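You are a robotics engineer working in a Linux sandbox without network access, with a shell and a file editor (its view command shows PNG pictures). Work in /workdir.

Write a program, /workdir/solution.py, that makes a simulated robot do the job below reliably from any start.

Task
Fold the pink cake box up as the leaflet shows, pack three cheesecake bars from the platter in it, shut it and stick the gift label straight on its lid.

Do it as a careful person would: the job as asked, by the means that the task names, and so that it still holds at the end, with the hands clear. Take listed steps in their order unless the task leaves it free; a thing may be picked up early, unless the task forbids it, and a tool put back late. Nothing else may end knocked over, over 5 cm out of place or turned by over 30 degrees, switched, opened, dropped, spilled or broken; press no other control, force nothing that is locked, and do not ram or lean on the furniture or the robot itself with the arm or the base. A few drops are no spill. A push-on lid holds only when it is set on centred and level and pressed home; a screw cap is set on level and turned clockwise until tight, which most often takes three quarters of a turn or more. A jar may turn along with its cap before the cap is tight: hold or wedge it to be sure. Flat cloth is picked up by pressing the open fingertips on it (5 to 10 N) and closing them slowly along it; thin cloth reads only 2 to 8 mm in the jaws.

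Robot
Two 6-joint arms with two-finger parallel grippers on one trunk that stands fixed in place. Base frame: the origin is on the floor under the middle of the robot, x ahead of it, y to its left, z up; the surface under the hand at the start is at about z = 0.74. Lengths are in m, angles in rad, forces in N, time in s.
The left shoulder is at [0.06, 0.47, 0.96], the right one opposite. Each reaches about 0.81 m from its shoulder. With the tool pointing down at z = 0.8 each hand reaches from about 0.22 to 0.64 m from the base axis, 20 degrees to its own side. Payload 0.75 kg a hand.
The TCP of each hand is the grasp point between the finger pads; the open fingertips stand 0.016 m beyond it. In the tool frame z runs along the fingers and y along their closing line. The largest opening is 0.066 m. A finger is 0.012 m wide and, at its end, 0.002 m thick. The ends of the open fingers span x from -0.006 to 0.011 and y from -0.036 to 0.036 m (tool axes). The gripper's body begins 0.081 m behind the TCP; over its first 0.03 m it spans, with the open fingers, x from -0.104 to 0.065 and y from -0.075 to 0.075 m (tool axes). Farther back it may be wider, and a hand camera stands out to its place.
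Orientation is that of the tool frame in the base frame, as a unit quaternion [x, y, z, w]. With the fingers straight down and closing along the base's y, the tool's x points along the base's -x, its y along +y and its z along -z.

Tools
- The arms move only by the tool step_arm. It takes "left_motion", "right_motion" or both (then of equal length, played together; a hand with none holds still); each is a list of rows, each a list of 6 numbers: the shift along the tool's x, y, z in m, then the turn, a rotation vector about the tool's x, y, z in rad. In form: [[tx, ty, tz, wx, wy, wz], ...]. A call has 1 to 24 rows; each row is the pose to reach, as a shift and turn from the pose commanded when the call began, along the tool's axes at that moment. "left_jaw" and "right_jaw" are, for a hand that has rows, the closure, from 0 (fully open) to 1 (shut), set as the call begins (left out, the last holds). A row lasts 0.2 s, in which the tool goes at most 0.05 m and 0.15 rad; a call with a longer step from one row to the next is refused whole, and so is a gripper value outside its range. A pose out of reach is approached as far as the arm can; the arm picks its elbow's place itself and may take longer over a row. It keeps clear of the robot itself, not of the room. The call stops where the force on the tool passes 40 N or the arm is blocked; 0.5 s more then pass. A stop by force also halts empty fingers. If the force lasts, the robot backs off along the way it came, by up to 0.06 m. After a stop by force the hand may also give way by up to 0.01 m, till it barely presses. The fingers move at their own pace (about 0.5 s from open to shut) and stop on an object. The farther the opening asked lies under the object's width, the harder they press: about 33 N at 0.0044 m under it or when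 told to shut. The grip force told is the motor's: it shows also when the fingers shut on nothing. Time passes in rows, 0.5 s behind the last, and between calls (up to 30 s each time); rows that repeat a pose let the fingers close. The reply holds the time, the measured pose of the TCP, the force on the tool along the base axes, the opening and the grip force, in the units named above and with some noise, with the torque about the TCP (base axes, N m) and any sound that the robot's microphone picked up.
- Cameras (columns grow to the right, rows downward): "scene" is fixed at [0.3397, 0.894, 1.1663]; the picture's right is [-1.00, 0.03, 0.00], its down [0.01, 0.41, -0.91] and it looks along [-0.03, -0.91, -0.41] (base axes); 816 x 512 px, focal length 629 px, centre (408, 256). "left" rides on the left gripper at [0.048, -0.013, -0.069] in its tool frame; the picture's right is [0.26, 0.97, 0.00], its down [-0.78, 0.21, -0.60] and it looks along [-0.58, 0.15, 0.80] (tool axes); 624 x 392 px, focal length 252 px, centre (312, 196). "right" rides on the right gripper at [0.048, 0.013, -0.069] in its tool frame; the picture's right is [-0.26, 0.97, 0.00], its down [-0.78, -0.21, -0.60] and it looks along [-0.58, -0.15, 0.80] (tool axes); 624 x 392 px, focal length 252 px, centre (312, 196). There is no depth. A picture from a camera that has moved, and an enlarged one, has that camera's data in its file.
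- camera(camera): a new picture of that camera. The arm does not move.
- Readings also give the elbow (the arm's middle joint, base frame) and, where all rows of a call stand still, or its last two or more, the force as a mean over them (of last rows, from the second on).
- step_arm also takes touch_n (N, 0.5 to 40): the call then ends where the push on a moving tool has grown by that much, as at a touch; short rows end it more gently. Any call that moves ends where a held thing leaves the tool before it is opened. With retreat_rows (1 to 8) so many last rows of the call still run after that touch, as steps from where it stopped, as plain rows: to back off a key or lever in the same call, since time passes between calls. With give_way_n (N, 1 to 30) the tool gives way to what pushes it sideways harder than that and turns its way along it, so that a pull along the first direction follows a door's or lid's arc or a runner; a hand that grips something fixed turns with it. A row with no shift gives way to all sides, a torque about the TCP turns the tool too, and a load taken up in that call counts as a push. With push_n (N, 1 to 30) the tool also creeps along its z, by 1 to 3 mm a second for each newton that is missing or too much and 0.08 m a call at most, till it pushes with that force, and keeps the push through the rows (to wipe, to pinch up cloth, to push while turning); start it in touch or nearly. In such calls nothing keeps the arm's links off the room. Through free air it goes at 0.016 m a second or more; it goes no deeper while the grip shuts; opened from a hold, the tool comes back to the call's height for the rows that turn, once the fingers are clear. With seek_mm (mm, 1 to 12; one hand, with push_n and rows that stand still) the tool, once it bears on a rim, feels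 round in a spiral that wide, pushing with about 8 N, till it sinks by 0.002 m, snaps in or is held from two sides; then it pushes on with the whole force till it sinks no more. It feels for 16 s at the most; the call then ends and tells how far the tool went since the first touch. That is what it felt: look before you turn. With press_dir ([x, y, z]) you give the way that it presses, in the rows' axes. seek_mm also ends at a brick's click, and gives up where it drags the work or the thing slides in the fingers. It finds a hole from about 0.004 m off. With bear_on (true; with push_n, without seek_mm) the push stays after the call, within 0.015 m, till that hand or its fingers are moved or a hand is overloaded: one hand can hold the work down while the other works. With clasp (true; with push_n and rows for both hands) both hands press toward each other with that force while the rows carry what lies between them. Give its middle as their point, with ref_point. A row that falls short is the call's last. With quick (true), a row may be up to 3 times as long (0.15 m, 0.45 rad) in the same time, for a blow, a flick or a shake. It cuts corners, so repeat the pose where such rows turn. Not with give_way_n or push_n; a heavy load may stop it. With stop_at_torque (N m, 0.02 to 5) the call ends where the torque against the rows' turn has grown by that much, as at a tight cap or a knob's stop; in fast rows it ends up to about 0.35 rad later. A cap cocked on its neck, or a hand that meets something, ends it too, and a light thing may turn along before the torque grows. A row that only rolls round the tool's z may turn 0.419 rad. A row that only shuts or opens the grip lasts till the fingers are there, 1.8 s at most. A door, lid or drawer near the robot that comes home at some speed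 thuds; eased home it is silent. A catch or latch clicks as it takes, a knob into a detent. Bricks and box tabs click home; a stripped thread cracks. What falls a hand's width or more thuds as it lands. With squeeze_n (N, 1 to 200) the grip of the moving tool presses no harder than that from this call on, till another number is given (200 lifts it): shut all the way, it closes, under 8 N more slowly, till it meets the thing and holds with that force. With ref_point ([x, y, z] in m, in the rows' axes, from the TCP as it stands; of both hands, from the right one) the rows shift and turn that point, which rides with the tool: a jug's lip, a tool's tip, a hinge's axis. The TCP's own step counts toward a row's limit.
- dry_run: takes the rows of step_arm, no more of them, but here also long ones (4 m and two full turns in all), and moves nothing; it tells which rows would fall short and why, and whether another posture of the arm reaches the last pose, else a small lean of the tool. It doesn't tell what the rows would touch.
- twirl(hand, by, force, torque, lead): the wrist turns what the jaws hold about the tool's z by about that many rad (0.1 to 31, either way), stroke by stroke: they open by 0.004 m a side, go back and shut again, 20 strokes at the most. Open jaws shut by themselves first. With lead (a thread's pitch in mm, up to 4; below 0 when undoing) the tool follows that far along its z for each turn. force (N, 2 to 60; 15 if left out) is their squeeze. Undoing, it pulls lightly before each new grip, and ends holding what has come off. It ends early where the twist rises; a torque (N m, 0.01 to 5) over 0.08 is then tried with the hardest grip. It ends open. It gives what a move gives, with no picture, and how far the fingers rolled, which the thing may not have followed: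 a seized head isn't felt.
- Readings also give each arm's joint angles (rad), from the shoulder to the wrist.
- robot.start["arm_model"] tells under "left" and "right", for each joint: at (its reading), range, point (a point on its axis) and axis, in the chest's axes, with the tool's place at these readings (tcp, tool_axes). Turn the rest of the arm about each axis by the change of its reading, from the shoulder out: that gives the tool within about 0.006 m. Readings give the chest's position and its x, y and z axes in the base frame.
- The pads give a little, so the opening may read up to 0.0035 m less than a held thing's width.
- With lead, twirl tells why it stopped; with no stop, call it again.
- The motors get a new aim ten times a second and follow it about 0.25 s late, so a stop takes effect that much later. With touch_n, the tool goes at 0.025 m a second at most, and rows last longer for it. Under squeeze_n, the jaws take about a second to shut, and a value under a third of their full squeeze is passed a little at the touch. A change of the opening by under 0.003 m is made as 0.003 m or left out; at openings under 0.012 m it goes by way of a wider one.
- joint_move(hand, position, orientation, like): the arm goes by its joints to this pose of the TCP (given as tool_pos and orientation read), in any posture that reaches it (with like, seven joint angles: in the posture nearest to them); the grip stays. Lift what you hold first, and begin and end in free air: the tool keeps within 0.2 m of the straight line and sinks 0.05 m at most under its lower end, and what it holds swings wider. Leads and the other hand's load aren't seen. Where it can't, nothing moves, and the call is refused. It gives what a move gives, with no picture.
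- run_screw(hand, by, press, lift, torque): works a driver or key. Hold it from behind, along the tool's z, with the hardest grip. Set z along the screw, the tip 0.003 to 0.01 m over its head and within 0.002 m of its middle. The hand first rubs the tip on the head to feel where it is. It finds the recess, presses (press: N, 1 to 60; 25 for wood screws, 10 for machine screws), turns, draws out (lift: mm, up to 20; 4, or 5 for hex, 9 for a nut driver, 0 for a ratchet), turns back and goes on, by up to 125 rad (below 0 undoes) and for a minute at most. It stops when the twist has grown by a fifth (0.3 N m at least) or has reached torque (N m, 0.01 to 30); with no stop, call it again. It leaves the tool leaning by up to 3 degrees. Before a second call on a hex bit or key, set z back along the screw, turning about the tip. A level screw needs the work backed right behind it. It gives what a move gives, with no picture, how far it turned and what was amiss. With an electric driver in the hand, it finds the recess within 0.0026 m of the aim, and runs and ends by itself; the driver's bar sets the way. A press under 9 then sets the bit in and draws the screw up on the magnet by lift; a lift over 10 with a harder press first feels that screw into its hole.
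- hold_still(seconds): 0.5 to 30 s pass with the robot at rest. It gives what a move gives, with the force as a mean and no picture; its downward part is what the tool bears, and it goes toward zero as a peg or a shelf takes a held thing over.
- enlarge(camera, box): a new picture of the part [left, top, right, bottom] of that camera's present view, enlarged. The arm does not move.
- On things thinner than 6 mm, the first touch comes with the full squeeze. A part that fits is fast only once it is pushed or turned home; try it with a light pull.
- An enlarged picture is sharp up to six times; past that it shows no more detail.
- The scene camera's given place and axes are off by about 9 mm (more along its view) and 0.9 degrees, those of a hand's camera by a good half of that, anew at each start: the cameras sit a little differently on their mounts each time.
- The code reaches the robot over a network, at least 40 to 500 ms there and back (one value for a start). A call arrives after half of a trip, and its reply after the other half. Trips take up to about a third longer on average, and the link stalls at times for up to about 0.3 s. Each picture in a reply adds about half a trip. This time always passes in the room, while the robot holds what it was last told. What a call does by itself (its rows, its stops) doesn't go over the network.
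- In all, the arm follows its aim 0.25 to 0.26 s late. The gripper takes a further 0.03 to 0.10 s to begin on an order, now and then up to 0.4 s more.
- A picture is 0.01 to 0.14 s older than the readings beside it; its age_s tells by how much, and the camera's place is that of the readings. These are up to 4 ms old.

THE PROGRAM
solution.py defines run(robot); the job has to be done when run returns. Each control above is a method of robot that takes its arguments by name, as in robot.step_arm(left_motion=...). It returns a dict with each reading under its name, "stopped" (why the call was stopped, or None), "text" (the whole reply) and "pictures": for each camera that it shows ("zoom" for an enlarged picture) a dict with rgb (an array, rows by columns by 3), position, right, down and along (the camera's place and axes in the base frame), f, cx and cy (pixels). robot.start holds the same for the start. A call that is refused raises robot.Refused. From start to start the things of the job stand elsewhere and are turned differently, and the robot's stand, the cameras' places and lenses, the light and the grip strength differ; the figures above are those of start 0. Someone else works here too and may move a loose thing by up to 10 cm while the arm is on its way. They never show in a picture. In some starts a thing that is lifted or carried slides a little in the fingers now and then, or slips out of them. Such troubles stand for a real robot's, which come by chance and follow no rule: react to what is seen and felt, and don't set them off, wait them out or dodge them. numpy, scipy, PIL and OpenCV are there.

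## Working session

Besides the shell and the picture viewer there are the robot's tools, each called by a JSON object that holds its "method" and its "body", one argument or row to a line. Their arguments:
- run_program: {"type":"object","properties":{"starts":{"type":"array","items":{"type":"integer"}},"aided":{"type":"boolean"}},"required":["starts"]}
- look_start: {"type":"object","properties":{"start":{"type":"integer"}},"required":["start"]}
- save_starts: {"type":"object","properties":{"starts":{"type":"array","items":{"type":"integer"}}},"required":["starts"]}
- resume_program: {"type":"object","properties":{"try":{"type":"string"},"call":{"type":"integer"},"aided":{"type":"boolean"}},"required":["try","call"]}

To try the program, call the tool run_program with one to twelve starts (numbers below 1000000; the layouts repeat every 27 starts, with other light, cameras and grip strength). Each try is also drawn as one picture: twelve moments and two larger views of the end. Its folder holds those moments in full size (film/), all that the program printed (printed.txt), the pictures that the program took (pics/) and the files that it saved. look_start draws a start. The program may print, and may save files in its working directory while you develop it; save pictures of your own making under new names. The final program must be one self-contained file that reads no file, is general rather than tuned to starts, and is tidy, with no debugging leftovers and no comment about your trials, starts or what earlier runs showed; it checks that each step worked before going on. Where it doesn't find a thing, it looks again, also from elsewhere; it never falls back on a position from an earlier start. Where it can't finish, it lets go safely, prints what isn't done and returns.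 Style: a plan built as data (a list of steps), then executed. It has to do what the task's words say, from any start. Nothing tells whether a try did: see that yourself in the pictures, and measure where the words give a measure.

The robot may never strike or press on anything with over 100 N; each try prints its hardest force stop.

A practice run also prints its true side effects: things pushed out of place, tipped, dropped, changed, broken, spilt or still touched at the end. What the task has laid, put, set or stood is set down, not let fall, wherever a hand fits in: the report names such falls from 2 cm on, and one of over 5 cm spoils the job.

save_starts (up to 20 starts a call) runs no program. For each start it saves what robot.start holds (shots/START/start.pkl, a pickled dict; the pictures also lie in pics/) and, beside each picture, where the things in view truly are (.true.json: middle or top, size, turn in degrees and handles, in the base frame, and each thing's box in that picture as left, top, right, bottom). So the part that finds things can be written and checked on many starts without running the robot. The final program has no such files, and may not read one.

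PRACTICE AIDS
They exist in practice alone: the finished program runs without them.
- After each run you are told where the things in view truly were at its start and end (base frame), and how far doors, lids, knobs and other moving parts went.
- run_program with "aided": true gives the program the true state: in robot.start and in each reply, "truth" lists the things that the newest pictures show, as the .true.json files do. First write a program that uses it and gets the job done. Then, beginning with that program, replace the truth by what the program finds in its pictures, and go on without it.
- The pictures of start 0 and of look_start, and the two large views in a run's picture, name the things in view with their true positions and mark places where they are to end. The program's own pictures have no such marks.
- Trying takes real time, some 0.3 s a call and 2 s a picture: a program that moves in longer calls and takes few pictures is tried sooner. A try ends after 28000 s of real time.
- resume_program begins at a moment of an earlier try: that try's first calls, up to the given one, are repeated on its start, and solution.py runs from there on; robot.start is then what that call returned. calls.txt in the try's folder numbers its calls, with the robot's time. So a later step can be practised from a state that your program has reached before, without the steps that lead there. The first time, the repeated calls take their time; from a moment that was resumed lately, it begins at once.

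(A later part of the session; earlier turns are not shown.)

```bash
cd /workdir && cat src/a_kin.py src/b_arm.py
```

```text
import re
from collections import namedtuple

import cv2
import numpy as np
from scipy.ndimage import gaussian_filter1d, maximum_filter, minimum_filter
from scipy.spatial.transform import Rotation

MM = 0.001
UP = np.array([0.0, 0.0, 1.0])
inv = np.linalg.inv
norm = np.linalg.norm


def unit(v):
    return np.asarray(v, float) / norm(v)


def turn(vector):
    """Rotation matrix of a rotation vector."""
    return cv2.Rodrigues(np.asarray(vector, float))[0]


def turn_of(R):
    """Rotation vector of a rotation matrix."""
    return Rotation.from_matrix(R).as_rotvec()


def pose(p=(0, 0, 0), R=np.eye(3)):
    T = np.eye(4)
    T[:3, :3], T[:3, 3] = R, p
    return T


def apply(T, points):
    return np.asarray(points, float) @ T[:3, :3].T + T[:3, 3]


def about(point, axis, degrees):
    """The motion that turns about a line."""
    R = turn(np.asarray(axis, float) * np.radians(degrees))
    return pose(np.asarray(point, float) - R @ point, R)


def blend(A, B, t):
    R = A[:3, :3] @ turn(t * turn_of(A[:3, :3].T @ B[:3, :3]))
    return pose(A[:3, 3] + t * (B[:3, 3] - A[:3, 3]), R)


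def axes(z, x):
    """Right-handed axes with this z and an x as near as can be to the given one."""
    z = unit(z)
    x = unit(np.asarray(x, float) - z * np.dot(x, z))
    return np.column_stack([x, np.cross(z, x), z])


def cosd(a):
    return np.cos(np.radians(a))


def sind(a):
    return np.sin(np.radians(a))


def wrap(degrees, period=360):
    return (degrees + period / 2) % period - period / 2


JOINTS = [0, 1, 3, 4, 5, 6]


class Chain:
    """Kinematics of one arm."""

    def __init__(self, model, chest):
        self.at = np.array(model['at'])[JOINTS]
        self.range = np.array(model['range'])[JOINTS]
        self.points = apply(chest, np.array(model['point'])[JOINTS])
        self.axes = np.array([unit(chest[:3, :3] @ model['axis'][j]) for j in JOINTS])
        R = Rotation.from_matrix(np.array(model['tool_axes']).T).as_matrix()
        self.tool = chest @ pose(model['tcp'], R)

    def forward(self, q):
        """Tool pose and Jacobian."""
        T, points, lines = np.eye(4), [], []
        for p, a, angle in zip(self.points, self.axes, q - self.at):
            points.append(apply(T, p))
            lines.append(T[:3, :3] @ a)
            R = turn(a * angle)
            T = T @ pose(p - R @ p, R)
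        T = T @ self.tool
        lines = np.array(lines)
        return T, np.vstack([np.cross(lines, T[:3, 3] - points).T, lines.T])

    def fk(self, q):
        return self.forward(q)[0]

    def ik(self, goal, q, free=False):
        """Joint angles near q for a pose, and by how much they miss it."""
        for _ in range(40):
            T, J = self.forward(q)
            miss = np.r_[goal[:3, 3] - T[:3, 3], turn_of(goal[:3, :3] @ T[:3, :3].T)]
            if np.abs(miss).max() < 1e-5:
                break
            step = np.linalg.solve(J.T @ J + 1e-5 * np.eye(6), J.T @ miss)
            q = q + step * min(1, 0.4 / np.abs(step).max())
            q = q if free else np.clip(q, *self.range.T)
        return q, norm(miss[:3]) + 0.1 * norm(miss[3:])

    def place(self, point, q):
        """The same wrist angles, with the first three joints set to bring the tool to a point."""
        for _ in range(12):
            T, J = self.forward(q)
            A = J[:3, :3]
            q = q + np.r_[np.linalg.solve(A.T @ A + 1e-3 * np.eye(3), A.T @ (point - T[:3, 3])), 0, 0, 0]
        return np.clip(q, *self.range.T)

    def stages(self, start, q_start, end, q_end):
        """Joint angles that take the tool along a line while the wrist goes evenly from one posture to another."""
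        count = int(np.ceil(max(norm(end - start) / 0.08, np.abs(q_end - q_start)[3:].max() / 0.5) - 1e-6))
        return [self.place(start + t * (end - start), q_start + t * (q_end - q_start)) for t in np.linspace(0, 1, count + 1)[1:]]

    def posture(self, goal, flipped=False):
        """Joint angles for a pose with the elbow up and the wrist bent down, or else turned over."""
        out = goal[:3, 3] - 0.2 * goal[:3, 2] - self.points[1]
        q = np.array([np.arctan2(out[1], out[0]) * self.axes[0, 2], 0.4, 1.2, 0, 1.4, 0])
        T, J = self.forward(q)
        level = turn(np.cross(goal[:3, 2], T[:3, 2])) @ goal[:3, 0]
        q[5] = np.arctan2(level @ T[:3, 1], level @ T[:3, 0]) * (J[3:, 5] @ T[:3, 2])
        q = self.ik(goal, q, free=True)[0]
        if flipped:
            q[3:] = q[3] + np.pi, -q[4], q[5] + np.pi
        return self.ik(goal, np.clip(wrap(q, 2 * np.pi), *self.range.T))


TIP = np.array([0.004, 0.0, 0.016])                  # middle of the fingertips, tool frame
STIFFNESS = np.array([80, 250, 220, 70, 103, 12.0])  # of the joints, N m / rad
DEAD_BAND = np.radians([0.3, 0.62, 0.4, 0.12, 0.1, 0.3])
SAG = np.radians([0, 1.8, 1.5, 0, 0, 0])             # per metre of lever


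class Trouble(Exception):
    """A step did not go as it should."""


class Arm:
    """One arm. `offset` corrects its joint readings and `lift` its height; `push` is a force that it is to exert."""

    def __init__(self, name, start):
        self.name = name
        chest = pose(start['chest position'], np.array(start['chest axes']).T)
        self.chain = Chain(start['arm_model'][name], chest)
        self.offset, self.bias, self.heading = np.zeros(6), np.zeros(6), np.zeros(6)
        self.lift, self.synced = 0, False
        self.read(start)
        self.rest()

    def read(self, reply):
        get = lambda key: np.array(reply[f'{self.name}_{key}'])
        self.raw = pose(get('tool_pos'), Rotation.from_quat(get('orientation')).as_matrix())
        self.q = get('joint angles')[JOINTS]
        J, lever = self.levers(self.q)
        torques = J.T @ np.r_[get('ft_force'), get('ft_torque')]
        trust = 1 / (STIFFNESS * DEAD_BAND + 0.1)
        self.force = np.linalg.lstsq(lever.T * trust[:, None], torques * trust, rcond=None)[0]
        self.width = float(get('gripper_width'))

    def levers(self, q):
        """Jacobians of the tool and of the fingertips."""
        T, J = self.chain.forward(q)
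        return J, J[:3] + np.cross(J[3:].T, T[:3, :3] @ TIP).T

    def rest(self):
        """Take the place where the arm stands as its command."""
        self.command, self.goal, self.q_goal = self.raw, self.pose, self.q
        self.push = self.pushed = np.zeros(3)

    @property
    def pose(self):
        return pose(UP * self.lift) @ self.chain.fk(self.q + self.offset) @ inv(self.chain.fk(self.q)) @ self.raw

    @property
    def tip(self):
        return apply(self.pose, TIP)

    def lead(self, path):
        """Commands that lead the soft joints along a path of true poses."""
        q, heading, commands = self.q_goal, self.heading, []
        for T, push in zip(path, np.linspace(self.pushed, self.push, len(path) + 1)[1:]):
            true, miss = self.chain.ik(pose(-UP * self.lift) @ T, q + self.offset)
            if miss > 0.004:
                raise Trouble(f'the {self.name} arm cannot reach {T[:3, 3].round(3)}')
            heading = np.clip(heading + (true - self.offset - q) / np.radians(0.15), -1, 1)
            q = true - self.offset
            J, lever = self.levers(q)
            ahead = heading * DEAD_BAND + SAG * J[2] + lever.T @ push / STIFFNESS
            commands.append(self.chain.fk(q + ahead + self.bias))
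        return commands, q, heading


def subdivide(paths, step, angle):
    """Cut paths of equal length into common short rows; their first poses are left out."""
    rows = {arm: [] for arm in paths}
    for legs in zip(*(zip(path, path[1:]) for path in paths.values())):
        size = max(max(norm(B[:3, 3] - A[:3, 3]) / step, norm(turn_of(A[:3, :3].T @ B[:3, :3])) / angle)
                   for A, B in legs)
        count = max(1, int(np.ceil(size - 1e-6)))
        for arm, (A, B) in zip(paths, legs):
            rows[arm] += [blend(A, B, (i + 1) / count) for i in range(count)]
    return rows


class Robot:
    """Both arms, moved in true poses."""

    def __init__(self, api):
        self.api = api
        self.left, self.right = Arm('left', api.start), Arm('right', api.start)
        self.arms = (self.left, self.right)
        self.heard = ''

    def note(self, reply):
        for arm in self.arms:
            arm.read(reply)
        self.heard += ' '.join(line for line in reply['text'].split('\n') if line.startswith('heard'))
        return reply

    def sync(self, arm, q=None):
        """Make the robot's commanded pose known, where the arm stands or at these joint angles."""
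        T, q = (arm.raw, arm.q) if q is None else (arm.chain.fk(q), q)
        self.note(self.api.joint_move(hand=arm.name, position=T[:3, 3].tolist(), like=np.insert(q, 2, 0).tolist(),
                                      orientation=Rotation.from_matrix(T[:3, :3]).as_quat().tolist()))
        arm.rest()
        arm.command, arm.synced = T, True

    def wait(self, seconds):
        self.note(self.api.hold_still(seconds=seconds))

    def play(self, rows, jaws, options):
        """Send one call of rows; tell how many of them were played and what stopped them."""
        call = dict(options)
        for arm in rows:
            steps = [inv(arm.command) @ T for T in rows[arm]]
            call[arm.name + '_motion'] = [np.r_[T[:3, 3], turn_of(T[:3, :3])].tolist() for T in steps]
            if arm in jaws:
                call[arm.name + '_jaw'] = float(np.clip(1 - jaws[arm] / 66, 0, 1))
        reply = self.note(self.api.step_arm(**call))
        stop = reply['stopped'] or ('out of reach' if 'out of reach' in reply['text'] else None)
        for arm in rows:
            arm.command = arm.raw if stop else rows[arm][-1]
        if reply['stopped']:  # a stop also takes back the command of the idle arm
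            for arm in self.arms:
                arm.synced = False
                if arm not in rows:
                    back, arm.command = arm.command, arm.raw
                    self.play(subdivide({arm: [arm.raw, back]}, 0.048, 0.145), {}, {})
        return stop

    def move(self, paths, jaws={}, step=0.03, learn=False, **options):
        """Play paths of equal length together, in rows of at most `step` metres."""
        paths = subdivide({arm: [arm.goal, *path] for arm, path in paths.items()}, step, 0.13)
        plans = {arm: arm.lead(path) for arm, path in paths.items()}
        rest, slips = {arm: plans[arm][0] for arm in paths}, 0
        while any(rest.values()):
            rows = subdivide({arm: [arm.command, *rest[arm]] for arm in paths}, 0.048, 0.145)
            stop = self.play({arm: rows[arm][:24] for arm in rows}, jaws, options)
            done = 24
            if stop and 'left the tool' in stop and slips < 4:
                done, slips = int(re.search(r'row (\d+)', stop).group(1)) - 1, slips + 1
            elif stop:
                for arm in rows:
                    arm.rest()
                raise Trouble(f'a move fell short: {stop}')
            rest = {arm: rows[arm][done:] for arm in rows}
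        for arm, (_, q, heading) in plans.items():
            arm.goal, arm.q_goal, arm.heading, arm.pushed = paths[arm][-1], q, heading, arm.push
            if learn:
                arm.bias += 0.7 * np.clip(q - arm.q, -0.02, 0.02)

    def go(self, arm, *path, jaw=None, push=None, **options):
        """Move one arm; `jaw` is the opening in mm, `push` the force to build up on the way."""
        if push is not None:
            arm.push = push * np.ones(3)
        self.move({arm: list(path)}, {} if jaw is None else {arm: jaw}, **options)

    def settle(self, arm, *path, **options):
        """Move through free air and take up what the arm falls short by."""
        self.go(arm, *path, learn=True, **options)
        for _ in range(2):
            if norm(arm.tip - apply(arm.goal, TIP)) > 1.5 * MM:
                self.go(arm, arm.goal, learn=True)

    def insist(self, arm, *path, along, most=8, within=1.0, **options):
        """Move against a spring, and push as hard as it takes to get there in one direction."""
        self.go(arm, *path, **options)
        for _ in range(3):
            short = (apply(arm.goal, TIP) - arm.tip) @ along
            if abs(short) < within * MM:
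                break
            give = ((along @ arm.levers(arm.q)[1]) ** 2 / STIFFNESS).sum()
            force = arm.push @ along
            self.go(arm, arm.goal, push=arm.push + along * (np.clip(force + 0.8 * short / give, -most, most) - force))

    def swing(self, arm, goal, flipped=False, jaw=None):
        """Go straight to a pose, with any large turn of the wrist made at the higher end, as its ranges allow."""
        q, miss = arm.chain.posture(goal, flipped)
        if miss > 0.004:
            raise Trouble(f'the {arm.name} arm cannot reach {goal[:3, 3].round(3)}')
        if not arm.synced:
            self.sync(arm)
        here, start, end = arm.q_goal + arm.offset, arm.goal[:3, 3], goal[:3, 3]
        high = start if start[2] > end[2] else end
        if here[4] * q[4] < 0:
            self.go(arm, arm.goal, *map(arm.chain.fk, arm.chain.stages(start, here, high, here)), step=0.04)
            for stage in arm.chain.stages(high, here, high, q):
                self.sync(arm, stage - arm.offset)
            legs = [(high, q, end, q)]
        elif np.abs(q - here)[3:].max() > 0.9:
            legs = [(start, here, high, here), (high, here, high, q), (high, q, end, q)]
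        else:
            legs = [(start, here, end, q)]
        path = [arm.chain.fk(stage) for leg in legs for stage in arm.chain.stages(*leg)]
        self.go(arm, *path[:-1], goal, jaw=jaw, step=0.04)
```

```bash
cd /workdir && cat src/c_model.py src/d_sight.py
```

```text
TABLE = 0.74  # height of the table top
CARD = 2.8    # thickness of the card; the box is measured in mm, x to its right and y toward its lid


def both_sides(points):
    return points + [(-x, y) for x, y in points[::-1]]


def blank():
    """Each panel's parent, a point on its crease, the way that it lies from there, and its outline."""
    panels = {
        'base': (None, (0, 0), (0, 1), both_sides([(93.2, -56.5), (93.2, 56.5)])),
        'front': ('base', (0, -56.5), (0, -1), both_sides([(4, -109), (9, -113), (11, -119.5), (90, -119.5), (90, -56.5)])),
        'back': ('base', (0, 56.5), (0, 1), both_sides([(90, 56.5), (90, 119.5)])),
        'lid': ('back', (0, 119.5), (0, 1), both_sides([(81.8, 119.5), (81.8, 229.1)])),
        'tuck': ('lid', (0, 229.1), (0, 1), both_sides([(77.5, 229.1), (77.5, 266), (75.5, 275), (69, 283), (59, 285.5)])),
    }
    ear = [(90, 59.5), (138, 59.5), (141.5, 63), (141.5, 103), (116, 116), (90, 118)]
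    wing = [(81.8, 123), (92, 124), (104, 130.5), (113, 138), (121, 147), (135.5, 169), (135.5, 204), (81.8, 223.5)]
    for side, s in (('left', -1), ('right', 1)):
        for name, parent, crease, outline in (
                ('front ear', 'front', 90, [(x, -y) for x, y in ear]),
                ('back ear', 'back', 90, ear),
                ('wing', 'lid', 81.8, wing),
                ('outer', 'base', 93.2, [(93.2, -57.5), (156.3, -57.5), (156.3, 57.5), (93.2, 57.5)]),
                ('top', f'{side} outer', 156.3, [(156.3, -54), (163.2, -54), (163.2, 54), (156.3, 54)]),
                ('inner', f'{side} top', 163.2, [(163.2, -54), (224, -51), (224, 51), (163.2, 54)])):
            panels[f'{side} {name}'] = (parent, (s * crease, 0), (s, 0), [(s * x, y) for x, y in outline])
    return panels


def outline_points(outline, spacing):
    """Points round an outline with their directions; the corners get none."""
    points, ways = [], []
    for a, b in zip(np.array(outline, float), np.roll(outline, -1, axis=0)):
        count = max(1, round(norm(b - a) / spacing))
        points += [a + (b - a) * i / count for i in range(count)]
        ways += [(b - a) / max(norm(b - a), 1e-9) * (i > 0) for i in range(count)]
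    return np.c_[points, np.full(len(points), CARD / 2)] * MM, np.c_[ways, np.zeros(len(ways))]


PANELS = blank()
CREASES = list(PANELS)[1:]
OUTLINES = {name: outline_points(panel[3], 6) for name, panel in PANELS.items()}
OWNER = np.repeat(np.arange(len(PANELS)), [len(points) for points, _ in OUTLINES.values()])


def carries(crease, name):
    return name is not None and (name == crease or carries(crease, PANELS[name][0]))


def chart():
    """The number of the panel at each millimetre of the blank, or -1; the middle of the base is at (300, 300)."""
    numbers = np.full((600, 600), -1, np.int32)
    for number, panel in enumerate(PANELS.values()):
        cv2.fillPoly(numbers, [np.round(panel[3]).astype(np.int32) + 300], number)
    return numbers


def cut_edges():
    """Which of the outlines' points lie on a cut edge and not on a crease."""
    points, ways = (np.vstack(part) for part in zip(*OUTLINES.values()))
    x, y, _ = np.round([points / MM + 300 + s * np.cross(ways, UP) for s in (-2, 2)]).astype(int).T
    parents = np.array([-1] + [list(PANELS).index(PANELS[name][0]) for name in CREASES] + [-2])
    a, b = np.sort(CHART[y, x]).T
    return (a < 0) | (a != b) & (parents[b] != a)


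CHART = chart()
CUT = cut_edges()
CARRIES = np.array([[carries(crease, name) for crease in CREASES] for name in PANELS])


class Box:
    """Where the box stands and how far each crease is folded, in degrees."""

    def __init__(self, x, y, yaw, angles={}):
        self.place = np.array([x, y, yaw], float)
        self.angles = {name: angles.get(name, 0.0) for name in CREASES}
        self.frame = pose([x, y, TABLE], turn(UP * np.radians(yaw)))

    def changed(self, step):
        """The box with a step added to its place and angles."""
        turns = np.r_[step[3:], np.zeros(len(CREASES))]
        return Box(*self.place + step[:3], {name: self.angles[name] + t for name, t in zip(CREASES, turns)})

    def folded(self, angles):
        return Box(*self.place, {**self.angles, **angles})

    def frames(self):
        """What takes each panel from the flat blank to its place."""
        frames = {None: self.frame}
        for name, (parent, point, way, _) in PANELS.items():
            frames[name] = frames[parent] @ about(np.array([*point, CARD / 2]) * MM, (way[1], -way[0], 0),
                                                  self.angles.get(name, 0))
        return frames

    def edges(self):
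        """Points on the edges of all panels, with the directions of the edges and the panels' normals."""
        frames = self.frames()
        parts = [(apply(frames[name], points), ways @ frames[name][:3, :3].T, np.tile(frames[name][:3, 2], (len(ways), 1)))
                 for name, (points, ways) in OUTLINES.items()]
        return [np.vstack(part) for part in zip(*parts)]

    def hidden(self, points, eye):
        """Which of the points lie behind a panel, as seen from an eye."""
        frames, behind = self.frames(), np.zeros(len(points), bool)
        for number, name in enumerate(PANELS):
            a, b = (apply(inv(frames[name]), p) / MM - (0, 0, CARD / 2) for p in (eye, points))
            through = (a[2] * b[:, 2] < 0) & (np.abs(b[:, 2]) > CARD)
            x, y, _ = np.clip(a + (b[through] - a) * a[2] / (a[2] - b[through, 2:]) + 300, 0, 599).astype(int).T
            behind[through] |= CHART[y, x] == number
        return behind

    def twists(self):
        """How the box moves with a metre in x and y, a degree of yaw and a degree of each crease."""
        frames = self.frames()
        lines = [twist(self.frame[:3, 3], UP)]
        for name in CREASES:
            _, point, way, _ = PANELS[name]
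            T = frames[name]
            lines.append(twist(apply(T, np.array([*point, CARD / 2]) * MM), T[:3, :3] @ (way[1], -way[0], 0)))
        return np.vstack([np.eye(6)[3:5], lines])


def twist(point, axis):
    """A turn of one degree about a line, as rotation vector and velocity at the origin."""
    return np.radians(np.r_[axis, np.cross(point, axis)])


def disc(size):
    return cv2.getStructuringElement(cv2.MORPH_ELLIPSE, (size, size))


def opened(mask, size):
    return cv2.morphologyEx(mask.astype(np.uint8), cv2.MORPH_OPEN, disc(size))


def sample(image, pixels):
    """Interpolated values of an image at pixels in an array of rows and columns; nought outside it."""
    return cv2.remap(image.astype(np.float32, copy=False), pixels.astype(np.float32), None, cv2.INTER_LINEAR)


class Camera:
    """A camera with the error of its mount (m, degrees) and the colour that the table has in it."""

    def __init__(self, name, arm=None):
        self.name, self.arm = name, arm
        self.mount, self.white = np.zeros(6), None

    def spread(self):
        """How far the mount and the joint readings may be off."""
        return np.r_[np.array([5, 5, 8]) * MM, [0.7] * 3, [1.8] * 6 * bool(self.arm)]

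    def errors(self):
        return np.r_[self.mount, np.degrees(self.arm.offset) if self.arm else []]

    def correct(self, step):
        self.mount = self.mount + step[:6]
        if self.arm:
            self.arm.offset = self.arm.offset + np.radians(step[6:])


class View:
    """One picture, with its pixels sorted by colour."""

    def __init__(self, camera, picture, q=None):
        self.camera, self.q = camera, q
        self.told = pose(picture['position'], Rotation.from_matrix(
            np.array([picture['right'], picture['down'], picture['along']]).T).as_matrix())
        self.f, self.centre = picture['f'], np.array([picture['cx'], picture['cy']]) - 0.5
        self.update()
        rgb = cv2.GaussianBlur(picture['rgb'].astype(np.float32), (0, 0), 0.7) + 2
        self.shape = rgb.shape[:2]
        if camera.white is None:
            grey = rgb[(np.abs(np.log(rgb / rgb[..., 1:2])).max(2) < 0.14) & (rgb[..., 1] > 90)]
            camera.white = np.median(grey[grey[:, 1] >= np.median(grey[:, 1])], axis=0)
        self.rgb = rgb / camera.white
        r, g, b = self.rgb.transpose(2, 0, 1)
        redness, blueness = np.log(r / g), np.log(b / g)
        self.blush, self.light, self.whiteness = r - g, r, np.minimum(g, b)
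        self.dark = cv2.dilate(opened((r < 0.4) & (redness < 0.36), 5), disc(5))
        self.pink = opened((redness > 0.17) & (redness < 0.85) & (blueness > -0.02) & (r > 0.2), 3) & (1 - self.dark)
        self.red = opened(redness > 0.85, 2)
        self.clear = (1 - self.dark) & (1 - self.pink)
        around = cv2.morphologyEx(np.clip(redness, 0, 0.6), cv2.MORPH_CLOSE, disc(9))
        amid_pink = cv2.morphologyEx(self.pink, cv2.MORPH_CLOSE, disc(7)) & (1 - self.dark)
        self.cuts = cv2.GaussianBlur(amid_pink * np.clip((around - redness) / (around + 0.05) - 0.1, 0, 0.4), (0, 0), 1)
        self.evidence = cv2.resize(self.pink.astype(np.float32) - self.clear, None, fx=0.25, fy=0.25, interpolation=cv2.INTER_AREA)

    def update(self):
        """Work out the camera's true pose."""
        camera = self.camera
        self.pose = self.told @ pose(camera.mount[:3], turn(np.radians(camera.mount[3:])))
        if camera.arm:
            chain = camera.arm.chain
            self.pose = chain.fk(self.q + camera.arm.offset) @ inv(chain.fk(self.q)) @ self.pose
        self.eye = self.pose[:3, 3]

    def twists(self):
        """How the camera moves with each of its errors."""
        lines = [np.r_[0, 0, 0, axis] for axis in self.pose[:3, :3].T] + [twist(self.eye, axis) for axis in self.pose[:3, :3].T]
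        if self.camera.arm:
            T, J = self.camera.arm.chain.forward(self.q + self.camera.arm.offset)
            lines += [np.radians(np.r_[j[3:], j[:3] + np.cross(T[:3, 3], j[3:])]) for j in J.T]
        return np.array(lines)

    def project(self, points):
        local = (points - self.eye) @ self.pose[:3, :3]
        return self.centre + self.f * local[..., :2] / np.maximum(local[..., 2:], 0.01)

    def ground(self, pixels, height):
        """Where pixels lie if they are at this height."""
        rays = np.c_[(np.asarray(pixels) - self.centre) / self.f, np.ones(len(pixels))] @ self.pose[:3, :3].T
        return self.eye + rays * (height - self.eye[2]) / np.minimum(rays[:, 2:], -1e-3)

    def facing(self, edges):
        """The edge points, taken to the side of the card that the camera sees."""
        points, _, normals = edges
        return points + normals * CARD / 2 * MM * np.sign(((self.eye - points) * normals).sum(1, keepdims=True))

    def silhouette(self, points, scale=1):
        mask = np.zeros((self.shape[0] // scale, self.shape[1] // scale), np.uint8)
        pixels = np.clip((self.project(points) + 0.5) / scale - 0.5, -2000, 2000)
        for panel in np.split(np.round(pixels * 8).astype(np.int32), np.flatnonzero(np.diff(OWNER)) + 1):
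            cv2.fillPoly(mask, [panel], 1, shift=3)
        return mask

    def overlap(self, points):
        """The pink that a box's silhouette covers, less the background that it covers."""
        return float((self.silhouette(points, 4) * self.evidence).sum())

    def support(self, box):
        """How well a box covers the pink, and how well its edges lie on the pale cuts that show amid the pink."""
        points, drawn = box.edges()[0], np.zeros(self.shape, np.uint8)
        seen = points[CUT][~box.hidden(points[CUT], self.eye)]
        columns, rows = np.clip(np.round(self.project(seen)), 0, np.array(self.shape[::-1]) - 1).astype(int).T
        drawn[rows, columns] = 1
        return self.overlap(points) + 2 * float(np.vdot(self.cuts, cv2.dilate(drawn, disc(5))))

    def borders(self, edges, reach):
        """Seek the pink's border across the silhouette. Gives the edge points that have one, their pixels on
        it and its outward normals, and how many points were sought."""
        points = self.facing(edges)
        mask, pixels = self.silhouette(points), self.project(points)
        normals = (self.project(points + edges[1] * MM) - pixels)[:, ::-1] * (1, -1)
        normals /= norm(normals, axis=1, keepdims=True) + 1e-9
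        across = lambda image, t: sample(image, pixels[:, None] + normals[:, None] * np.array(t)[:, None])
        covered = across(mask, [-3, -2, 2, 3])
        normals *= np.sign(covered @ (1, 1, -1, -1))[:, None]
        in_sight = across(1 - self.dark, [-4, 0, 4]).min(1) > 0.9
        sought = in_sight & (np.abs(covered @ (1, 1, -1, -1)) > 1.5)
        t = np.arange(-reach, reach + 0.1, 0.5)
        fall = across(self.blush, t - 1) - across(self.blush, t + 1)
        fits = (across(self.pink, t - 3) > 0.5) & (across(self.clear, t + 3) > 0.5) & (fall > 0.04)
        worth = fall * fits * np.exp(-(t / reach) ** 2)
        best = worth.argmax(1)[:, None]
        weight = np.maximum(fall - 0.6 * np.take_along_axis(fall, best, 1), 0) * (np.abs(t - t[best]) <= 2)
        shift = (weight @ t) / (weight.sum(1) + 1e-9)
        found = np.flatnonzero(sought & (worth.max(1) > 0))
        return found, (pixels + normals * shift[:, None])[found], normals[found], int(sought.sum())

    def misfit(self, edges, found, pixels, normals):
        """How far the borders lie outside the edges (pixels), and how that shrinks with a twist of the edges."""
        points = self.facing(edges)[found]
        local = (points - self.eye) @ self.pose[:3, :3]
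        slope = np.c_[normals, -(normals * local[:, :2]).sum(1) / local[:, 2]] * self.f / local[:, 2:] @ self.pose[:3, :3].T
        return ((pixels - self.project(points)) * normals).sum(1), np.c_[np.cross(points, slope), slope]


def climb(box, views, steps):
    """Shift and turn a box for as long as it covers more pink; gives the score too."""
    local = apply(inv(box.frame), box.edges()[0])
    score = lambda trial: sum(view.overlap(apply(trial.frame, local)) for view in views)
    best = score(box)
    for step in steps:
        moves = np.vstack([np.eye(3), -np.eye(3)]) * (step * MM, step * MM, step / 2.5)
        for _ in range(12):
            before = best
            for move in moves:
                trial = box.changed(move)
                value = score(trial)
                if value > best:
                    box, best = trial, value
            if best == before:
                break
    return best, box


def fit(box, views, spread, reaches, cameras=(), first=None, trust=0.5):
    """Fit a box to the pink's borders, within the spread of its place and angles. The given cameras are
    corrected along with it; `first` has a box for each view to seek the first borders from.
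    Gives the box, the spread that is left and the share of its silhouette that lies on a border."""
    size = len(spread)
    starts = dict(zip(cameras, np.cumsum([size] + [len(camera.spread()) for camera in cameras])))
    spread, moved = np.concatenate([spread] + [camera.spread() for camera in cameras]), np.zeros(size)
    for reach in reaches:
        borders = [view.borders(guess.edges(), reach) for view, guess in zip(views, first or [box] * len(views))]
        for scale in (30, 10, 4, 2) if first else (reach / 2, reach / 4):
            H = np.diag(spread ** -2.0)
            pull = -H @ np.concatenate([moved] + [camera.errors() for camera in cameras])
            edges, twists, hits = box.edges(), box.twists(), 0
            for view, (found, pixels, normals, _) in zip(views, borders):
                miss, slopes = view.misfit(edges, found, pixels, normals)
                J = np.zeros((len(found), len(spread)))
                J[:, :size] = (slopes @ twists.T * np.c_[np.ones((len(found), 3)), CARRIES[OWNER[found]]])[:, :size]
                if view.camera in starts:
                    J[:, starts[view.camera]:][:, :len(view.camera.spread())] = -slopes @ view.twists().T
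                weight = trust / (1 + (miss / scale) ** 2)
                H, pull, hits = H + J.T * weight @ J, pull + J.T @ (weight * miss), hits + (np.abs(miss) < 2).sum()
            step = np.linalg.solve(H, pull)
            box, moved = box.changed(step[:size]), moved + step[:size]
            for camera, start in starts.items():
                camera.correct(step[start:start + len(camera.spread())])
            for view in views if cameras else ():
                view.update()
        first = None
    return box, np.sqrt(np.diag(inv(H)))[:size], hits / max(1, sum(border[3] for border in borders))


def measure(guess, views, watched, shifts):
    """The box near a guess, with the watched creases at whatever angles the views support best.
    Gives that support, the box, and the share of its silhouette that lies on a border."""
    support = lambda box: sum(view.support(box) for view in views)
    spread = lambda free: [0.03, 0.03, 10] + [free if name in watched else 3 for name in CREASES]
    box = max((climb(guess.changed(shift), views, (20, 8, 4)) for shift in shifts), key=lambda result: result[0])[1]
    box = fit(box, views, spread(12), (12, 8, 5), trust=0.08)[0]
    for name in watched:
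        trials = [box] + [box.folded({name: angle}) for angle in range(-20, 97, 4)]
        box = max(trials, key=lambda trial: support(trial) - 0.15 * abs(trial.angles[name] - guess.angles[name]))
    box, _, share = fit(box, views, spread(5), (5, 3), trust=0.08)
    return support(box), box, share


def find_blank(views):
    """The flat blank, wherever it lies and however it is turned."""
    xy = np.mgrid[0.1:0.62:0.01, -0.35:0.45:0.01].transpose(1, 2, 0)
    spots = np.dstack([xy, np.full(xy.shape[:2], TABLE)])
    votes = sum(sample(view.pink, view.project(spots)) - sample(view.clear, view.project(spots)) for view in views)
    if (votes > 0).sum() < 100:
        raise Trouble('the blank is not in sight')
    x, y = np.median(xy[votes > 0], axis=0)
    seeds = [Box(x + 0.05 * sind(yaw), y - 0.05 * cosd(yaw), yaw) for yaw in range(-180, 180, 30)]
    return max((climb(seed, views, (24, 10)) for seed in seeds), key=lambda result: result[0])[1]


def calibrate(views):
    """Find the blank and, from its outline in all views, the errors of the cameras and of the joint readings."""
    box = find_blank(views[::3])
    first = [fit(climb(box, [view], (10, 4))[1], [view], [0.02, 0.02, 5], (10, 6))[0] for view in views]
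    cameras = list(dict.fromkeys(view.camera for view in views))
    return fit(box, views, [0.1, 0.1, 20], (8, 8, 5, 3, 3), cameras, first)
```

```bash
cd /workdir && cat src/e_things.py src/f_room.py src/g_bench.py
```

```text
BAR = np.array([86, 40, 25])  # mm
LABEL = np.array([70, 90])
BAR_TOP, FEEDER_TOP = 0.771, 0.815


def flat(x, y, z, yaw):
    return pose([x, y, z], turn(UP * np.radians(yaw)))


def yaw_of(T):
    return np.degrees(np.arctan2(T[1, 0], T[0, 0]))


def plane(x, y, z):
    """A grid of level points, from two slices."""
    x, y = np.mgrid[x, y]
    return np.dstack([x, y, np.full(x.shape, z)])


def bar_print(x, y):
    """A red top with three dots of cream."""
    return (np.abs(x) < BAR[0] / 2) & (np.abs(y) < BAR[1] / 2) & (np.hypot(np.abs(np.abs(x) - 13.5) - 13.5, y) > 7.5)


def label_print(x, y):
    """A red border, and a red headline toward y."""
    border = np.abs(np.maximum(np.abs(x) - 31, np.abs(y) - 41)) < 1.5
    return 0.6 * border + ((np.abs(x) < 25) & (np.abs(y - 25) < 3.5))


# How red a thing is from point to point, half its size (mm), the blush that counts as red, the match that will do.
Pattern = namedtuple('Pattern', 'red half full least')
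BAR_PATTERN = Pattern(bar_print, (48, 24), 0.25, 0.75)
LABEL_PATTERN = Pattern(label_print, (34, 44), 0.1, 0.72)


def square(half, step):
    return plane(*[slice(-step * round(h / step), step * (round(h / step) + 0.5), step) for h in half], 0)


def peaks(view, pattern, centre, reach, yaws, step):
    """The best matches of a pattern, with their frames, in the plane of a frame and within a reach (mm) of it."""
    x, y, _ = square(pattern.half, step).transpose(2, 0, 1)
    template = cv2.GaussianBlur(pattern.red(x, y).astype(np.float32), (0, 0), 1.5 / step)
    template = unit(template - template.mean())
    spots, image, found = square(np.add(pattern.half, reach), step), np.clip(view.blush / pattern.full, -0.2, 1), []
    mean = lambda values: cv2.blur(values, template.shape[::-1])
    for yaw in yaws:
        frame = centre @ flat(0, 0, 0, yaw)
        seen = sample(image, view.project(apply(frame, spots * MM)))
        score = cv2.filter2D(seen, -1, template) / np.sqrt((mean(seen ** 2) - mean(seen) ** 2 + 0.005) * template.size)
        score *= np.abs(spots).max(2) <= reach
        best = (score == maximum_filter(score, round(30 / step))) & (score > 0.8 * pattern.least)
        found += [(value, frame @ pose(spot * MM)) for value, spot in zip(score[best], spots[best])]
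    return sorted(found, key=lambda peak: -peak[0])


def find(view, pattern, centre, reach, yaws):
    """The frames of the things with this pattern, the best match first."""
    things, tried = [], []
    for _, guess in peaks(view, pattern, centre, reach, yaws, 2.5):
        if not near(guess, tried) and len(tried) < 6:
            tried.append(guess)
            things += [frame for score, frame in peaks(view, pattern, guess, 4, np.arange(-4, 4.1, 0.5), 0.5)[:1]
                       if score > pattern.least]
    return things


def near(frame, others, distance=0.03):
    return any(norm(frame[:2, 3] - other[:2, 3]) < distance for other in others)


def find_bars(view):
    return find(view, BAR_PATTERN, flat(0.45, 0.35, BAR_TOP, 0), 380, range(0, 180, 6))


def find_label(view):
    return find(view, LABEL_PATTERN, flat(0.45, -0.35, FEEDER_TOP, -90), 300, range(-70, 71, 5))


def find_leaflet(views):
    """A frame on the shadow where the leaflet's stand meets the table, with x pointing away, or None."""
    spots = plane(slice(0.5, 0.86, 0.002), slice(-0.3, 0.3, 0.004), TABLE)
    shade = count = 0
    for view in views:
        pixels = view.project(spots)
        light = cv2.blur(sample(view.light, pixels), (3, 2))
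        clear = cv2.erode((sample(view.clear, pixels) > 0.9).astype(np.uint8), np.ones((15, 3)))
        dip = np.minimum(np.roll(light, 6, 0), np.roll(light, -5, 0)) - light
        shade, count = shade + clear * np.clip(dip, -0.05, 0.1), count + clear
    shade = shade / (count + 0.5)
    rows, columns = np.indices(shade.shape)
    lines = [(sample(shade, np.dstack([columns, rows + slope * spots[..., 1] / 0.002])).mean(1), slope)
             for slope in np.arange(-0.25, 0.25, 0.01)]
    depth, slope = max(lines, key=lambda line: line[0].max())
    return flat(spots[depth.argmax(), 0, 0] - 0.003, 0, TABLE, -np.degrees(np.arctan(slope))) if depth.max() > 0.01 else None


class Room:
    """What stands round the box, as upright blocks: a frame, half the length and width, and two heights."""

    def __init__(self):
        self.blocks = {'robot': [(np.eye(4), (0.165, 1), 0.02, 0.125), (np.eye(4), (0.085, 1), -1, 1)]}

    def note_leaflet(self, foot):
        self.blocks['leaflet'] = [(foot @ pose([0.2, 0, 0]), (0.2, 0.3), -1, 0.1)]

    def note_label(self, label):
        self.blocks['feeder'] = [(label @ pose([0, 0.038, 0]), (0.06, 0.06), -1, 0.085), (label, LABEL / 2 * MM, 0.06, 0.085)]

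    def note_bars(self, bars):
        self.blocks['platter'] = [(bar, (0.058, 0.045), -1, 0.045) for bar in bars]

    def clearance(self, points):
        """The least level distance from the blocks of each set of points."""
        gaps, height = [], points[..., 2] - TABLE
        for frame, half, low, high in sum(self.blocks.values(), []):
            x, y = np.moveaxis(np.abs((points[..., :2] - frame[:2, 3]) @ frame[:2, :2]) - half, -1, 0)
            gap = np.hypot(np.maximum(x, 0), np.maximum(y, 0)) + np.minimum(np.maximum(x, y), 0)
            gaps.append(np.where((height > low) & (height < high), gap, 1).min(-1))
        return np.min(gaps, axis=0)

    def station(self, box, need):
        """Where the box is best put for a step, or None if it stands well enough."""
        places = np.stack(np.meshgrid(*map(np.linspace, need.low, need.high, (13, 15, 9))), -1).reshape(-1, 3)
        places = np.vstack([places, [*box.place[:2], -90 + wrap(box.place[2] + 90)]])
        gaps = np.minimum(self.clearance(placed(np.vstack([bulk(box), np.array(need.hands) * MM]), places)), 0.02)
        best = (gaps - 0.12 * norm((places - need.best) * LEVER, axis=1))[:-1].argmax()
        within = (np.abs(places[-1] - np.clip(places[-1], need.low, need.high)) < (0.008, 0.008, 3)).all()
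        return None if within and gaps[-1] > min(gaps[best] - 0.006, 0.008) else places[best]

    def route(self, box, goal):
        """Frames that lead the box to a place, turning it the way round that keeps it the clearest."""
        side = np.arange(-12, 13) * 0.01
        offsets = np.stack(np.meshgrid(side, side, [0], indexing='ij'), -1)[:, :, 0]
        gaps = self.clearance(plane(slice(-0.2, 1, 0.005), slice(-0.8, 0.8, 0.005), TABLE)[:, :, None])
        points, sweep, routes = bulk(box), wrap(goal[2] - box.place[2]), []
        for sweep in [sweep] + [sweep - 360 * np.sign(sweep)] * int(abs(sweep) > 100):
            end = np.r_[goal[:2], box.place[2] + sweep]
            line = np.linspace(box.place, end, 3 + int(norm((end - box.place) * LEVER) / 0.012))
            totals = [1e9 * norm(offsets, axis=2)]
            for place in line[1:]:
                cells = (placed(points, place + offsets.reshape(-1, 3))[..., 1::-1] + (0.8, 0.2)) / 0.005
                crowding = np.maximum(0.02 - sample(gaps, cells).min(1), 0).reshape(totals[0].shape)
                totals.append(minimum_filter(totals[-1], 3) + 1 + (crowding / 0.003) ** 2 + (norm(offsets, axis=2) / 0.05) ** 2)
            way = [offsets[12, 12]]
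            for total in totals[-2::-1]:
                near = np.abs(offsets - way[0]).max(2) < 0.015
                way.insert(0, offsets[near][total[near].argmin()])
            way[1:-1] = gaussian_filter1d(np.array(way), 1, axis=0)[1:-1]
            routes.append((totals[-1][12, 12], line + way))
        return [Box(*place).frame for place in min(routes, key=lambda route: route[0])[1]]

    def grips(self, box, route):
        """Two spots on the flat card by which the left and the right hand can drag it farthest along a route,
        and the number of the route's frames that they are good for."""
        spots = flat_spots(box)
        tips = np.array([apply(frame, spots) for frame in route])
        x, y = tips[..., 0], tips[..., 1]
        free = (self.clearance(tips[:, :, None] + UPRIGHT_HAND) > 0.012) & (x > 0.27)
        left, right = (free & (np.hypot(x - 0.06, y + s * 0.47) < 0.58) for s in (-1, 1))
        apart = y[:, :, None] - y[:, None]
        count = np.logical_and.accumulate(left[:, :, None] & right[:, None] & (apart > 0.18)).sum(0)
        worth = count + np.minimum(apart[0], 0.3) - 0.5 * norm(spots[:, None] + spots[None], axis=2)
        pair = np.unravel_index(worth.argmax(), worth.shape)
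        return spots[list(pair)] / MM, count[pair]


LEVER = np.array([1, 1, 0.003])  # metres that the box's rim goes with each of x, y and yaw
UPRIGHT_HAND = np.array([(x, y * s, z) for x, y, z in ((-25, 30, 40), (25, 30, 40), (-26, 75, 78), (22, 75, 78), (-77, 25, 78),
                                                       (104, 21, 101)) for s in (-1, 1)]) * MM


def placed(points, places):
    """Points of the box, for the box at each of these places."""
    x, y, yaw = np.moveaxis(places, -1, 0)[..., None]
    u, v, w = points.T
    return np.stack(np.broadcast_arrays(x + u * cosd(yaw) - v * sind(yaw), y + u * sind(yaw) + v * cosd(yaw), TABLE + w), -1)


def bulk(box):
    """Points on the edges of the box as it is folded, in its own frame."""
    return apply(inv(box.frame), box.edges()[0][::4])


def flat_spots(box):
    """Spots well within the panels that lie on the table, and away from those that are raised."""
    frames, edges = box.frames(), apply(inv(box.frame), box.edges()[0])
    mask = np.zeros((600, 600), np.uint8)
    for name, panel in PANELS.items():
        if frames[name][2, 2] > cosd(10):
            cv2.fillPoly(mask, [np.round(panel[3]).astype(np.int32) + 300], 1)
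    inner = cv2.erode(cv2.dilate(mask, disc(5)), disc(45))
    spots = np.array([(x, y, 0) for x in range(-195, 196, 15) for y in range(-90, 271, 15) if inner[y + 300, x + 300]]) * MM
    raised = edges[edges[:, 2] > 0.012]
    return spots[(norm(spots[:, None, :2] - raised[:, :2], axis=2) > 0.025 + 0.8 * raised[:, 2]).all(1)]


AHEAD = flat(0, 0, TABLE, -90)  # a frame like the box's, with x to the robot's right and y ahead of it
PARK = (250, 295, 230), (27, -2), (-1, 0)
VIEWPOINTS = [PARK, ((330, 380, 330), (25, 0), (-1, 0)), ((230, 260, 340), (10, -10), (-1, 1))]
LOOKOUTS = [((y, 430, 360), (0, 0), (-1, 0)) for y in (450, 540, 630, 360)] + [((450, x, 360), (0, -10), (-0.5, 1)) for x in (260, 400)]
SURVEY = [((300, 290, 260), (0, -12), (0, 1)), ((160, 360, 280), (6, -38), (-0.3, 1)), ((160, 290, 150), (10, -25), (-0.8, 1)),
          ((240, 330, 160), (40, 0), (-1, 0)), ((220, 460, 180), (12, 10), (-1, -0.7)), ((140, 500, 190), (8, 12), (-0.2, -1)), PARK]
SIDE = {-1: 'left', 1: 'right'}


def hand_pose(frame, s, tip, lean=(0, 0), mount=(0, -1)):
    """A hand with its fingertips at a point (mm), its back leaning toward x and y (degrees) and the mount of its
    camera pointing a way. With s = -1 all is mirrored to the left."""
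    mirror = np.array([s, 1, 1])
    R = axes(-mirror * (*np.tan(np.radians(lean)), 1), -mirror * (*mount, 0))
    return frame @ pose(mirror * tip * MM - R @ TIP, R)


def straddle(T, way, width):
    """An open hand with one fingertip where the shut hand has both, and the other one toward a side."""
    return pose(T[:3, 1] * np.sign(T[:3, 1] @ way) * width / 2 * MM) @ T


def on_label(label, y, z, down):
    """A hand that reaches along a label to a point (mm) on or over its middle line, pointing down by an angle."""
    return label @ pose(np.array([0, y, z]) * MM, axes((0, cosd(down), -sind(down)), (1, 0, 0))) @ pose(-TIP)


def raised(T, height):
    return pose(UP * height * MM) @ T


def drawn_back(T, distance):
    return T @ pose([0, 0, -distance * MM])


class Bench:
    """The robot with what it has seen of the box and the room: looking, holding and dragging."""

    def __init__(self, api):
        self.bot = Robot(api)
        self.cameras = {'scene': Camera('scene'), **{arm.name: Camera(arm.name, arm) for arm in self.bot.arms}}
        self.room = Room()
        self.box, self.views, self.checked = None, [], False
        self.folds = {}  # the angle at which each crease was left

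    def hands(self, s):
        """The arm on one side, and the other one."""
        return self.bot.arms[::-s]

    def way(self, x, y):
        return self.box.frame[:3, :3] @ (x, y, 0)

    def on(self, s, *place):
        return hand_pose(self.box.frame, s, *place)

    def where(self, arm, local=TIP):
        """A point of the hand in the box's frame, in mm."""
        return apply(inv(self.box.frame) @ arm.pose, local) / MM

    def view(self, name):
        camera = self.cameras[name]
        return View(camera, self.bot.api.camera(camera=name)['pictures'][name], camera.arm and camera.arm.q)

    def park(self, *sides, place=PARK):
        for s in sides or (1, -1):
            arm, goal = self.hands(s)[0], hand_pose(AHEAD, s, *place)
            if np.abs(arm.goal - goal).max() > 0.01 or arm.width < 0.06:
                self.bot.swing(arm, goal, jaw=66)

    def withdraw(self):
        """Let go of the card and draw back whichever hand is near it, one that holds it down last."""
        for arm in sorted(self.bot.arms, key=lambda arm: -arm.push[2]):
            try:
                self.bot.sync(arm)
                if arm.tip[2] < TABLE + 0.215:
                    self.bot.go(arm, *[arm.goal] * 3, jaw=66 * (arm.width > MM), squeeze_n=200)
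                    self.bot.go(arm, raised(drawn_back(arm.goal, 55), 15), step=0.015)
                    self.bot.go(arm, raised(arm.goal, max(0, 130 - (arm.tip[2] - TABLE) / MM)))
            except (Trouble, self.bot.api.Refused):
                arm.synced = False

    def survey(self):
        """Look at the blank from all round, to learn the errors of arms and cameras, and at what stands near it."""
        self.withdraw()
        views = []
        for place in SURVEY:
            self.bot.move({self.hands(s)[0]: [hand_pose(AHEAD, s, *place)] for s in SIDE}, dict.fromkeys(self.bot.arms, 0), 0.04)
            views += [self.view(name) for name in SIDE.values()]
        views.append(self.view('scene'))
        box, _, share = calibrate(views[::-1])
        for arm in self.bot.arms:
            arm.goal = arm.chain.fk(arm.q_goal + arm.offset)
        if share < 0.85:
            raise Trouble('the pictures do not agree on the blank')
        foot = find_leaflet(views)
        if foot is None:
            raise Trouble('the leaflet is not in sight')
        self.room.note_leaflet(foot)
        self.seek_bars(box, 3)
        self.seek_label()
        self.box = box

    def seek_bars(self, box, count):
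        """The bars outside the box, seen from as many lookouts as it takes."""
        bars = []
        for place in LOOKOUTS:
            self.bot.swing(self.bot.left, hand_pose(AHEAD, -1, *place), jaw=0)
            bars += [bar for bar in find_bars(self.view('left')) if not near(bar, bars) and not near(bar, [box.frame], 0.09)]
            if len(bars) >= count:
                break
        if not bars:
            raise Trouble('no bar is in sight')
        self.room.note_bars(bars)
        return bars

    def seek_label(self):
        for place in LOOKOUTS:
            self.bot.swing(self.bot.right, hand_pose(AHEAD, 1, *place), jaw=66)
            for label in find_label(self.view('right')):
                self.room.note_label(label)
                return label
        raise Trouble('the label is not in sight')

    def look(self, expected={}, watched=(), likely=True):
        """Park the hands and fit the box to all three pictures, with the expected folds or the former ones.
        Where the pictures can hardly tell those apart, it counts whether the expected ones are likely."""
        guesses = [Box(*self.box.place, {**self.folds, **folds}) for folds in [expected, {}][:1 + bool(expected)]]
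        far = [(x, y, yaw) for x in (-0.07, 0, 0.07) for y in (-0.07, 0, 0.07) for yaw in (-25, 0, 25)]
        for place in VIEWPOINTS:
            self.park(place=place)
            self.views = [self.view(name) for name in self.cameras]
            for shifts, enough in (([(0, 0, 0)], 0.7), (far, 0.55)):
                results = [measure(guess, self.views, watched, shifts) for guess in guesses]
                best = np.argmax([result[0] for result in results] + np.array([12 if likely else -12, 0])[:len(results)])
                _, box, share = results[best]
                if share > enough:
                    self.box, self.checked = box, False
                    self.folds = {**guesses[best].angles, **{name: box.angles[name] for name in watched}}
                    return
        raise Trouble('the box does not look as it should')

    def glance(self, arm):
        """Make sure, just before it is first touched, that the box is where it was."""
        if not self.checked:
            self.checked = True
            box = climb(self.box, [self.view(arm.name), self.view('scene')], (20, 8))[1]
            if norm((box.place - self.box.place) * LEVER) > 0.018:
                raise Trouble('the box has been moved')

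    def hover(self, arm, spot, high=90):
        """Bring the shut fingertips from above to just over a spot."""
        height = (apply(spot, TIP)[2] - TABLE) / MM
        self.bot.swing(arm, raised(spot, max(high - height, 45)), jaw=0)
        self.glance(arm)
        self.bot.settle(arm, raised(spot, 12))

    def hold(self, arm, spot, force, high=90):
        """Press the shut fingertips on a spot, and keep them there."""
        bot = self.bot
        self.hover(arm, spot, high)
        bot.go(arm, raised(spot, 2))
        bot.go(arm, arm.goal, arm.goal, push=-force * UP)
        if abs(arm.force[2] - force) > 3:
            bot.go(arm, arm.goal, push=arm.push + np.clip(arm.force[2] - force, -8, 8) * UP)
        if apply(spot, TIP)[2] < TABLE + 0.005:
            self.note_height(arm, CARD)

    def note_height(self, arm, height):
        """Correct an arm's reading of its height while its fingertips press on a surface at a known one (mm)."""
        error = TABLE + height * MM - arm.tip[2]
        if abs(error) < 0.005 and arm.force[2] > 5:
            arm.lift += error

    def let_go(self, arm, rise=80):
        self.bot.go(arm, arm.goal, push=0)
        self.bot.go(arm, raised(arm.goal, rise))

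    def handle(self, s):
        """Where a hand holds one side of the box down once the back wall is up."""
        if self.folds.get(f'{SIDE[s]} outer', 0) < 20:
            return self.on(s, (145, -25, 3), (0, -10), (1, 0))
        if self.folds.get(f'{SIDE[s]} outer', 0) > 78:
            return self.on(s, (87, -20, 68), (35, 0), (1, 0))
        return self.on(s, (50, -22, 3), (4, 0), (1, 0))

    def bring(self, need):
        """Drag the box with both hands till it stands as a step needs it."""
        for _ in range(8):
            goal = self.room.station(self.box, need)
            if goal is None:
                return
            route = self.room.route(self.box, goal)
            if self.box.angles['back'] < 30:
                spots, count = self.room.grips(self.box, route)
                if count < 2:
                    raise Trouble('the hands find no hold on the blank')
                tips = [apply(inv(AHEAD) @ self.box.frame, np.r_[spot[:2], 3] * MM) / MM for spot in spots]
                self.drag([hand_pose(AHEAD, 1, tip, (0, 0), (0, 1)) for tip in tips], route[:count])
            else:
                self.drag([self.handle(s) for s in SIDE], route)
            self.look()
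        raise Trouble('the box does not get to its place')

    def drag(self, spots, route, force=9):
        bot = self.bot
        for arm, spot in zip(bot.arms, spots):
            self.hold(arm, spot, force)
        grips = {arm: apply(inv(route[0]) @ arm.goal, TIP) for arm in bot.arms}
        for first in range(1, len(route), 2):
            paths = {}
            for arm, grip in grips.items():
                ways = [apply(frame, grip) - apply(arm.goal, TIP) for frame in route[first:first + 2]]
                paths[arm] = [pose(way) @ arm.goal for way in ways]
                arm.push = 0.5 * force * ways[-1] / max(norm(ways[-1]), 0.005) + UP * (arm.push[2] + 0.5 * (arm.force[2] - force))
            bot.move(paths, step=0.008)
        for arm in bot.arms:
            arm.push = np.zeros(3)
        for rise in (10, 70):
            bot.move({arm: [raised(arm.goal, rise)] for arm in bot.arms})
        self.box = Box(*route[-1][:2, 3], yaw_of(route[-1]), self.box.angles)

    def pinch(self, arm, least=0.8, most=5):
        """Shut the jaws on the card, and check by their opening (mm) that they have it."""
        self.bot.go(arm, *[arm.goal] * 5, jaw=0, squeeze_n=200)
        if not least < arm.width / MM < most:
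            raise Trouble(f'the {arm.name} hand missed the card: its jaws read {arm.width / MM:.1f} mm')
```

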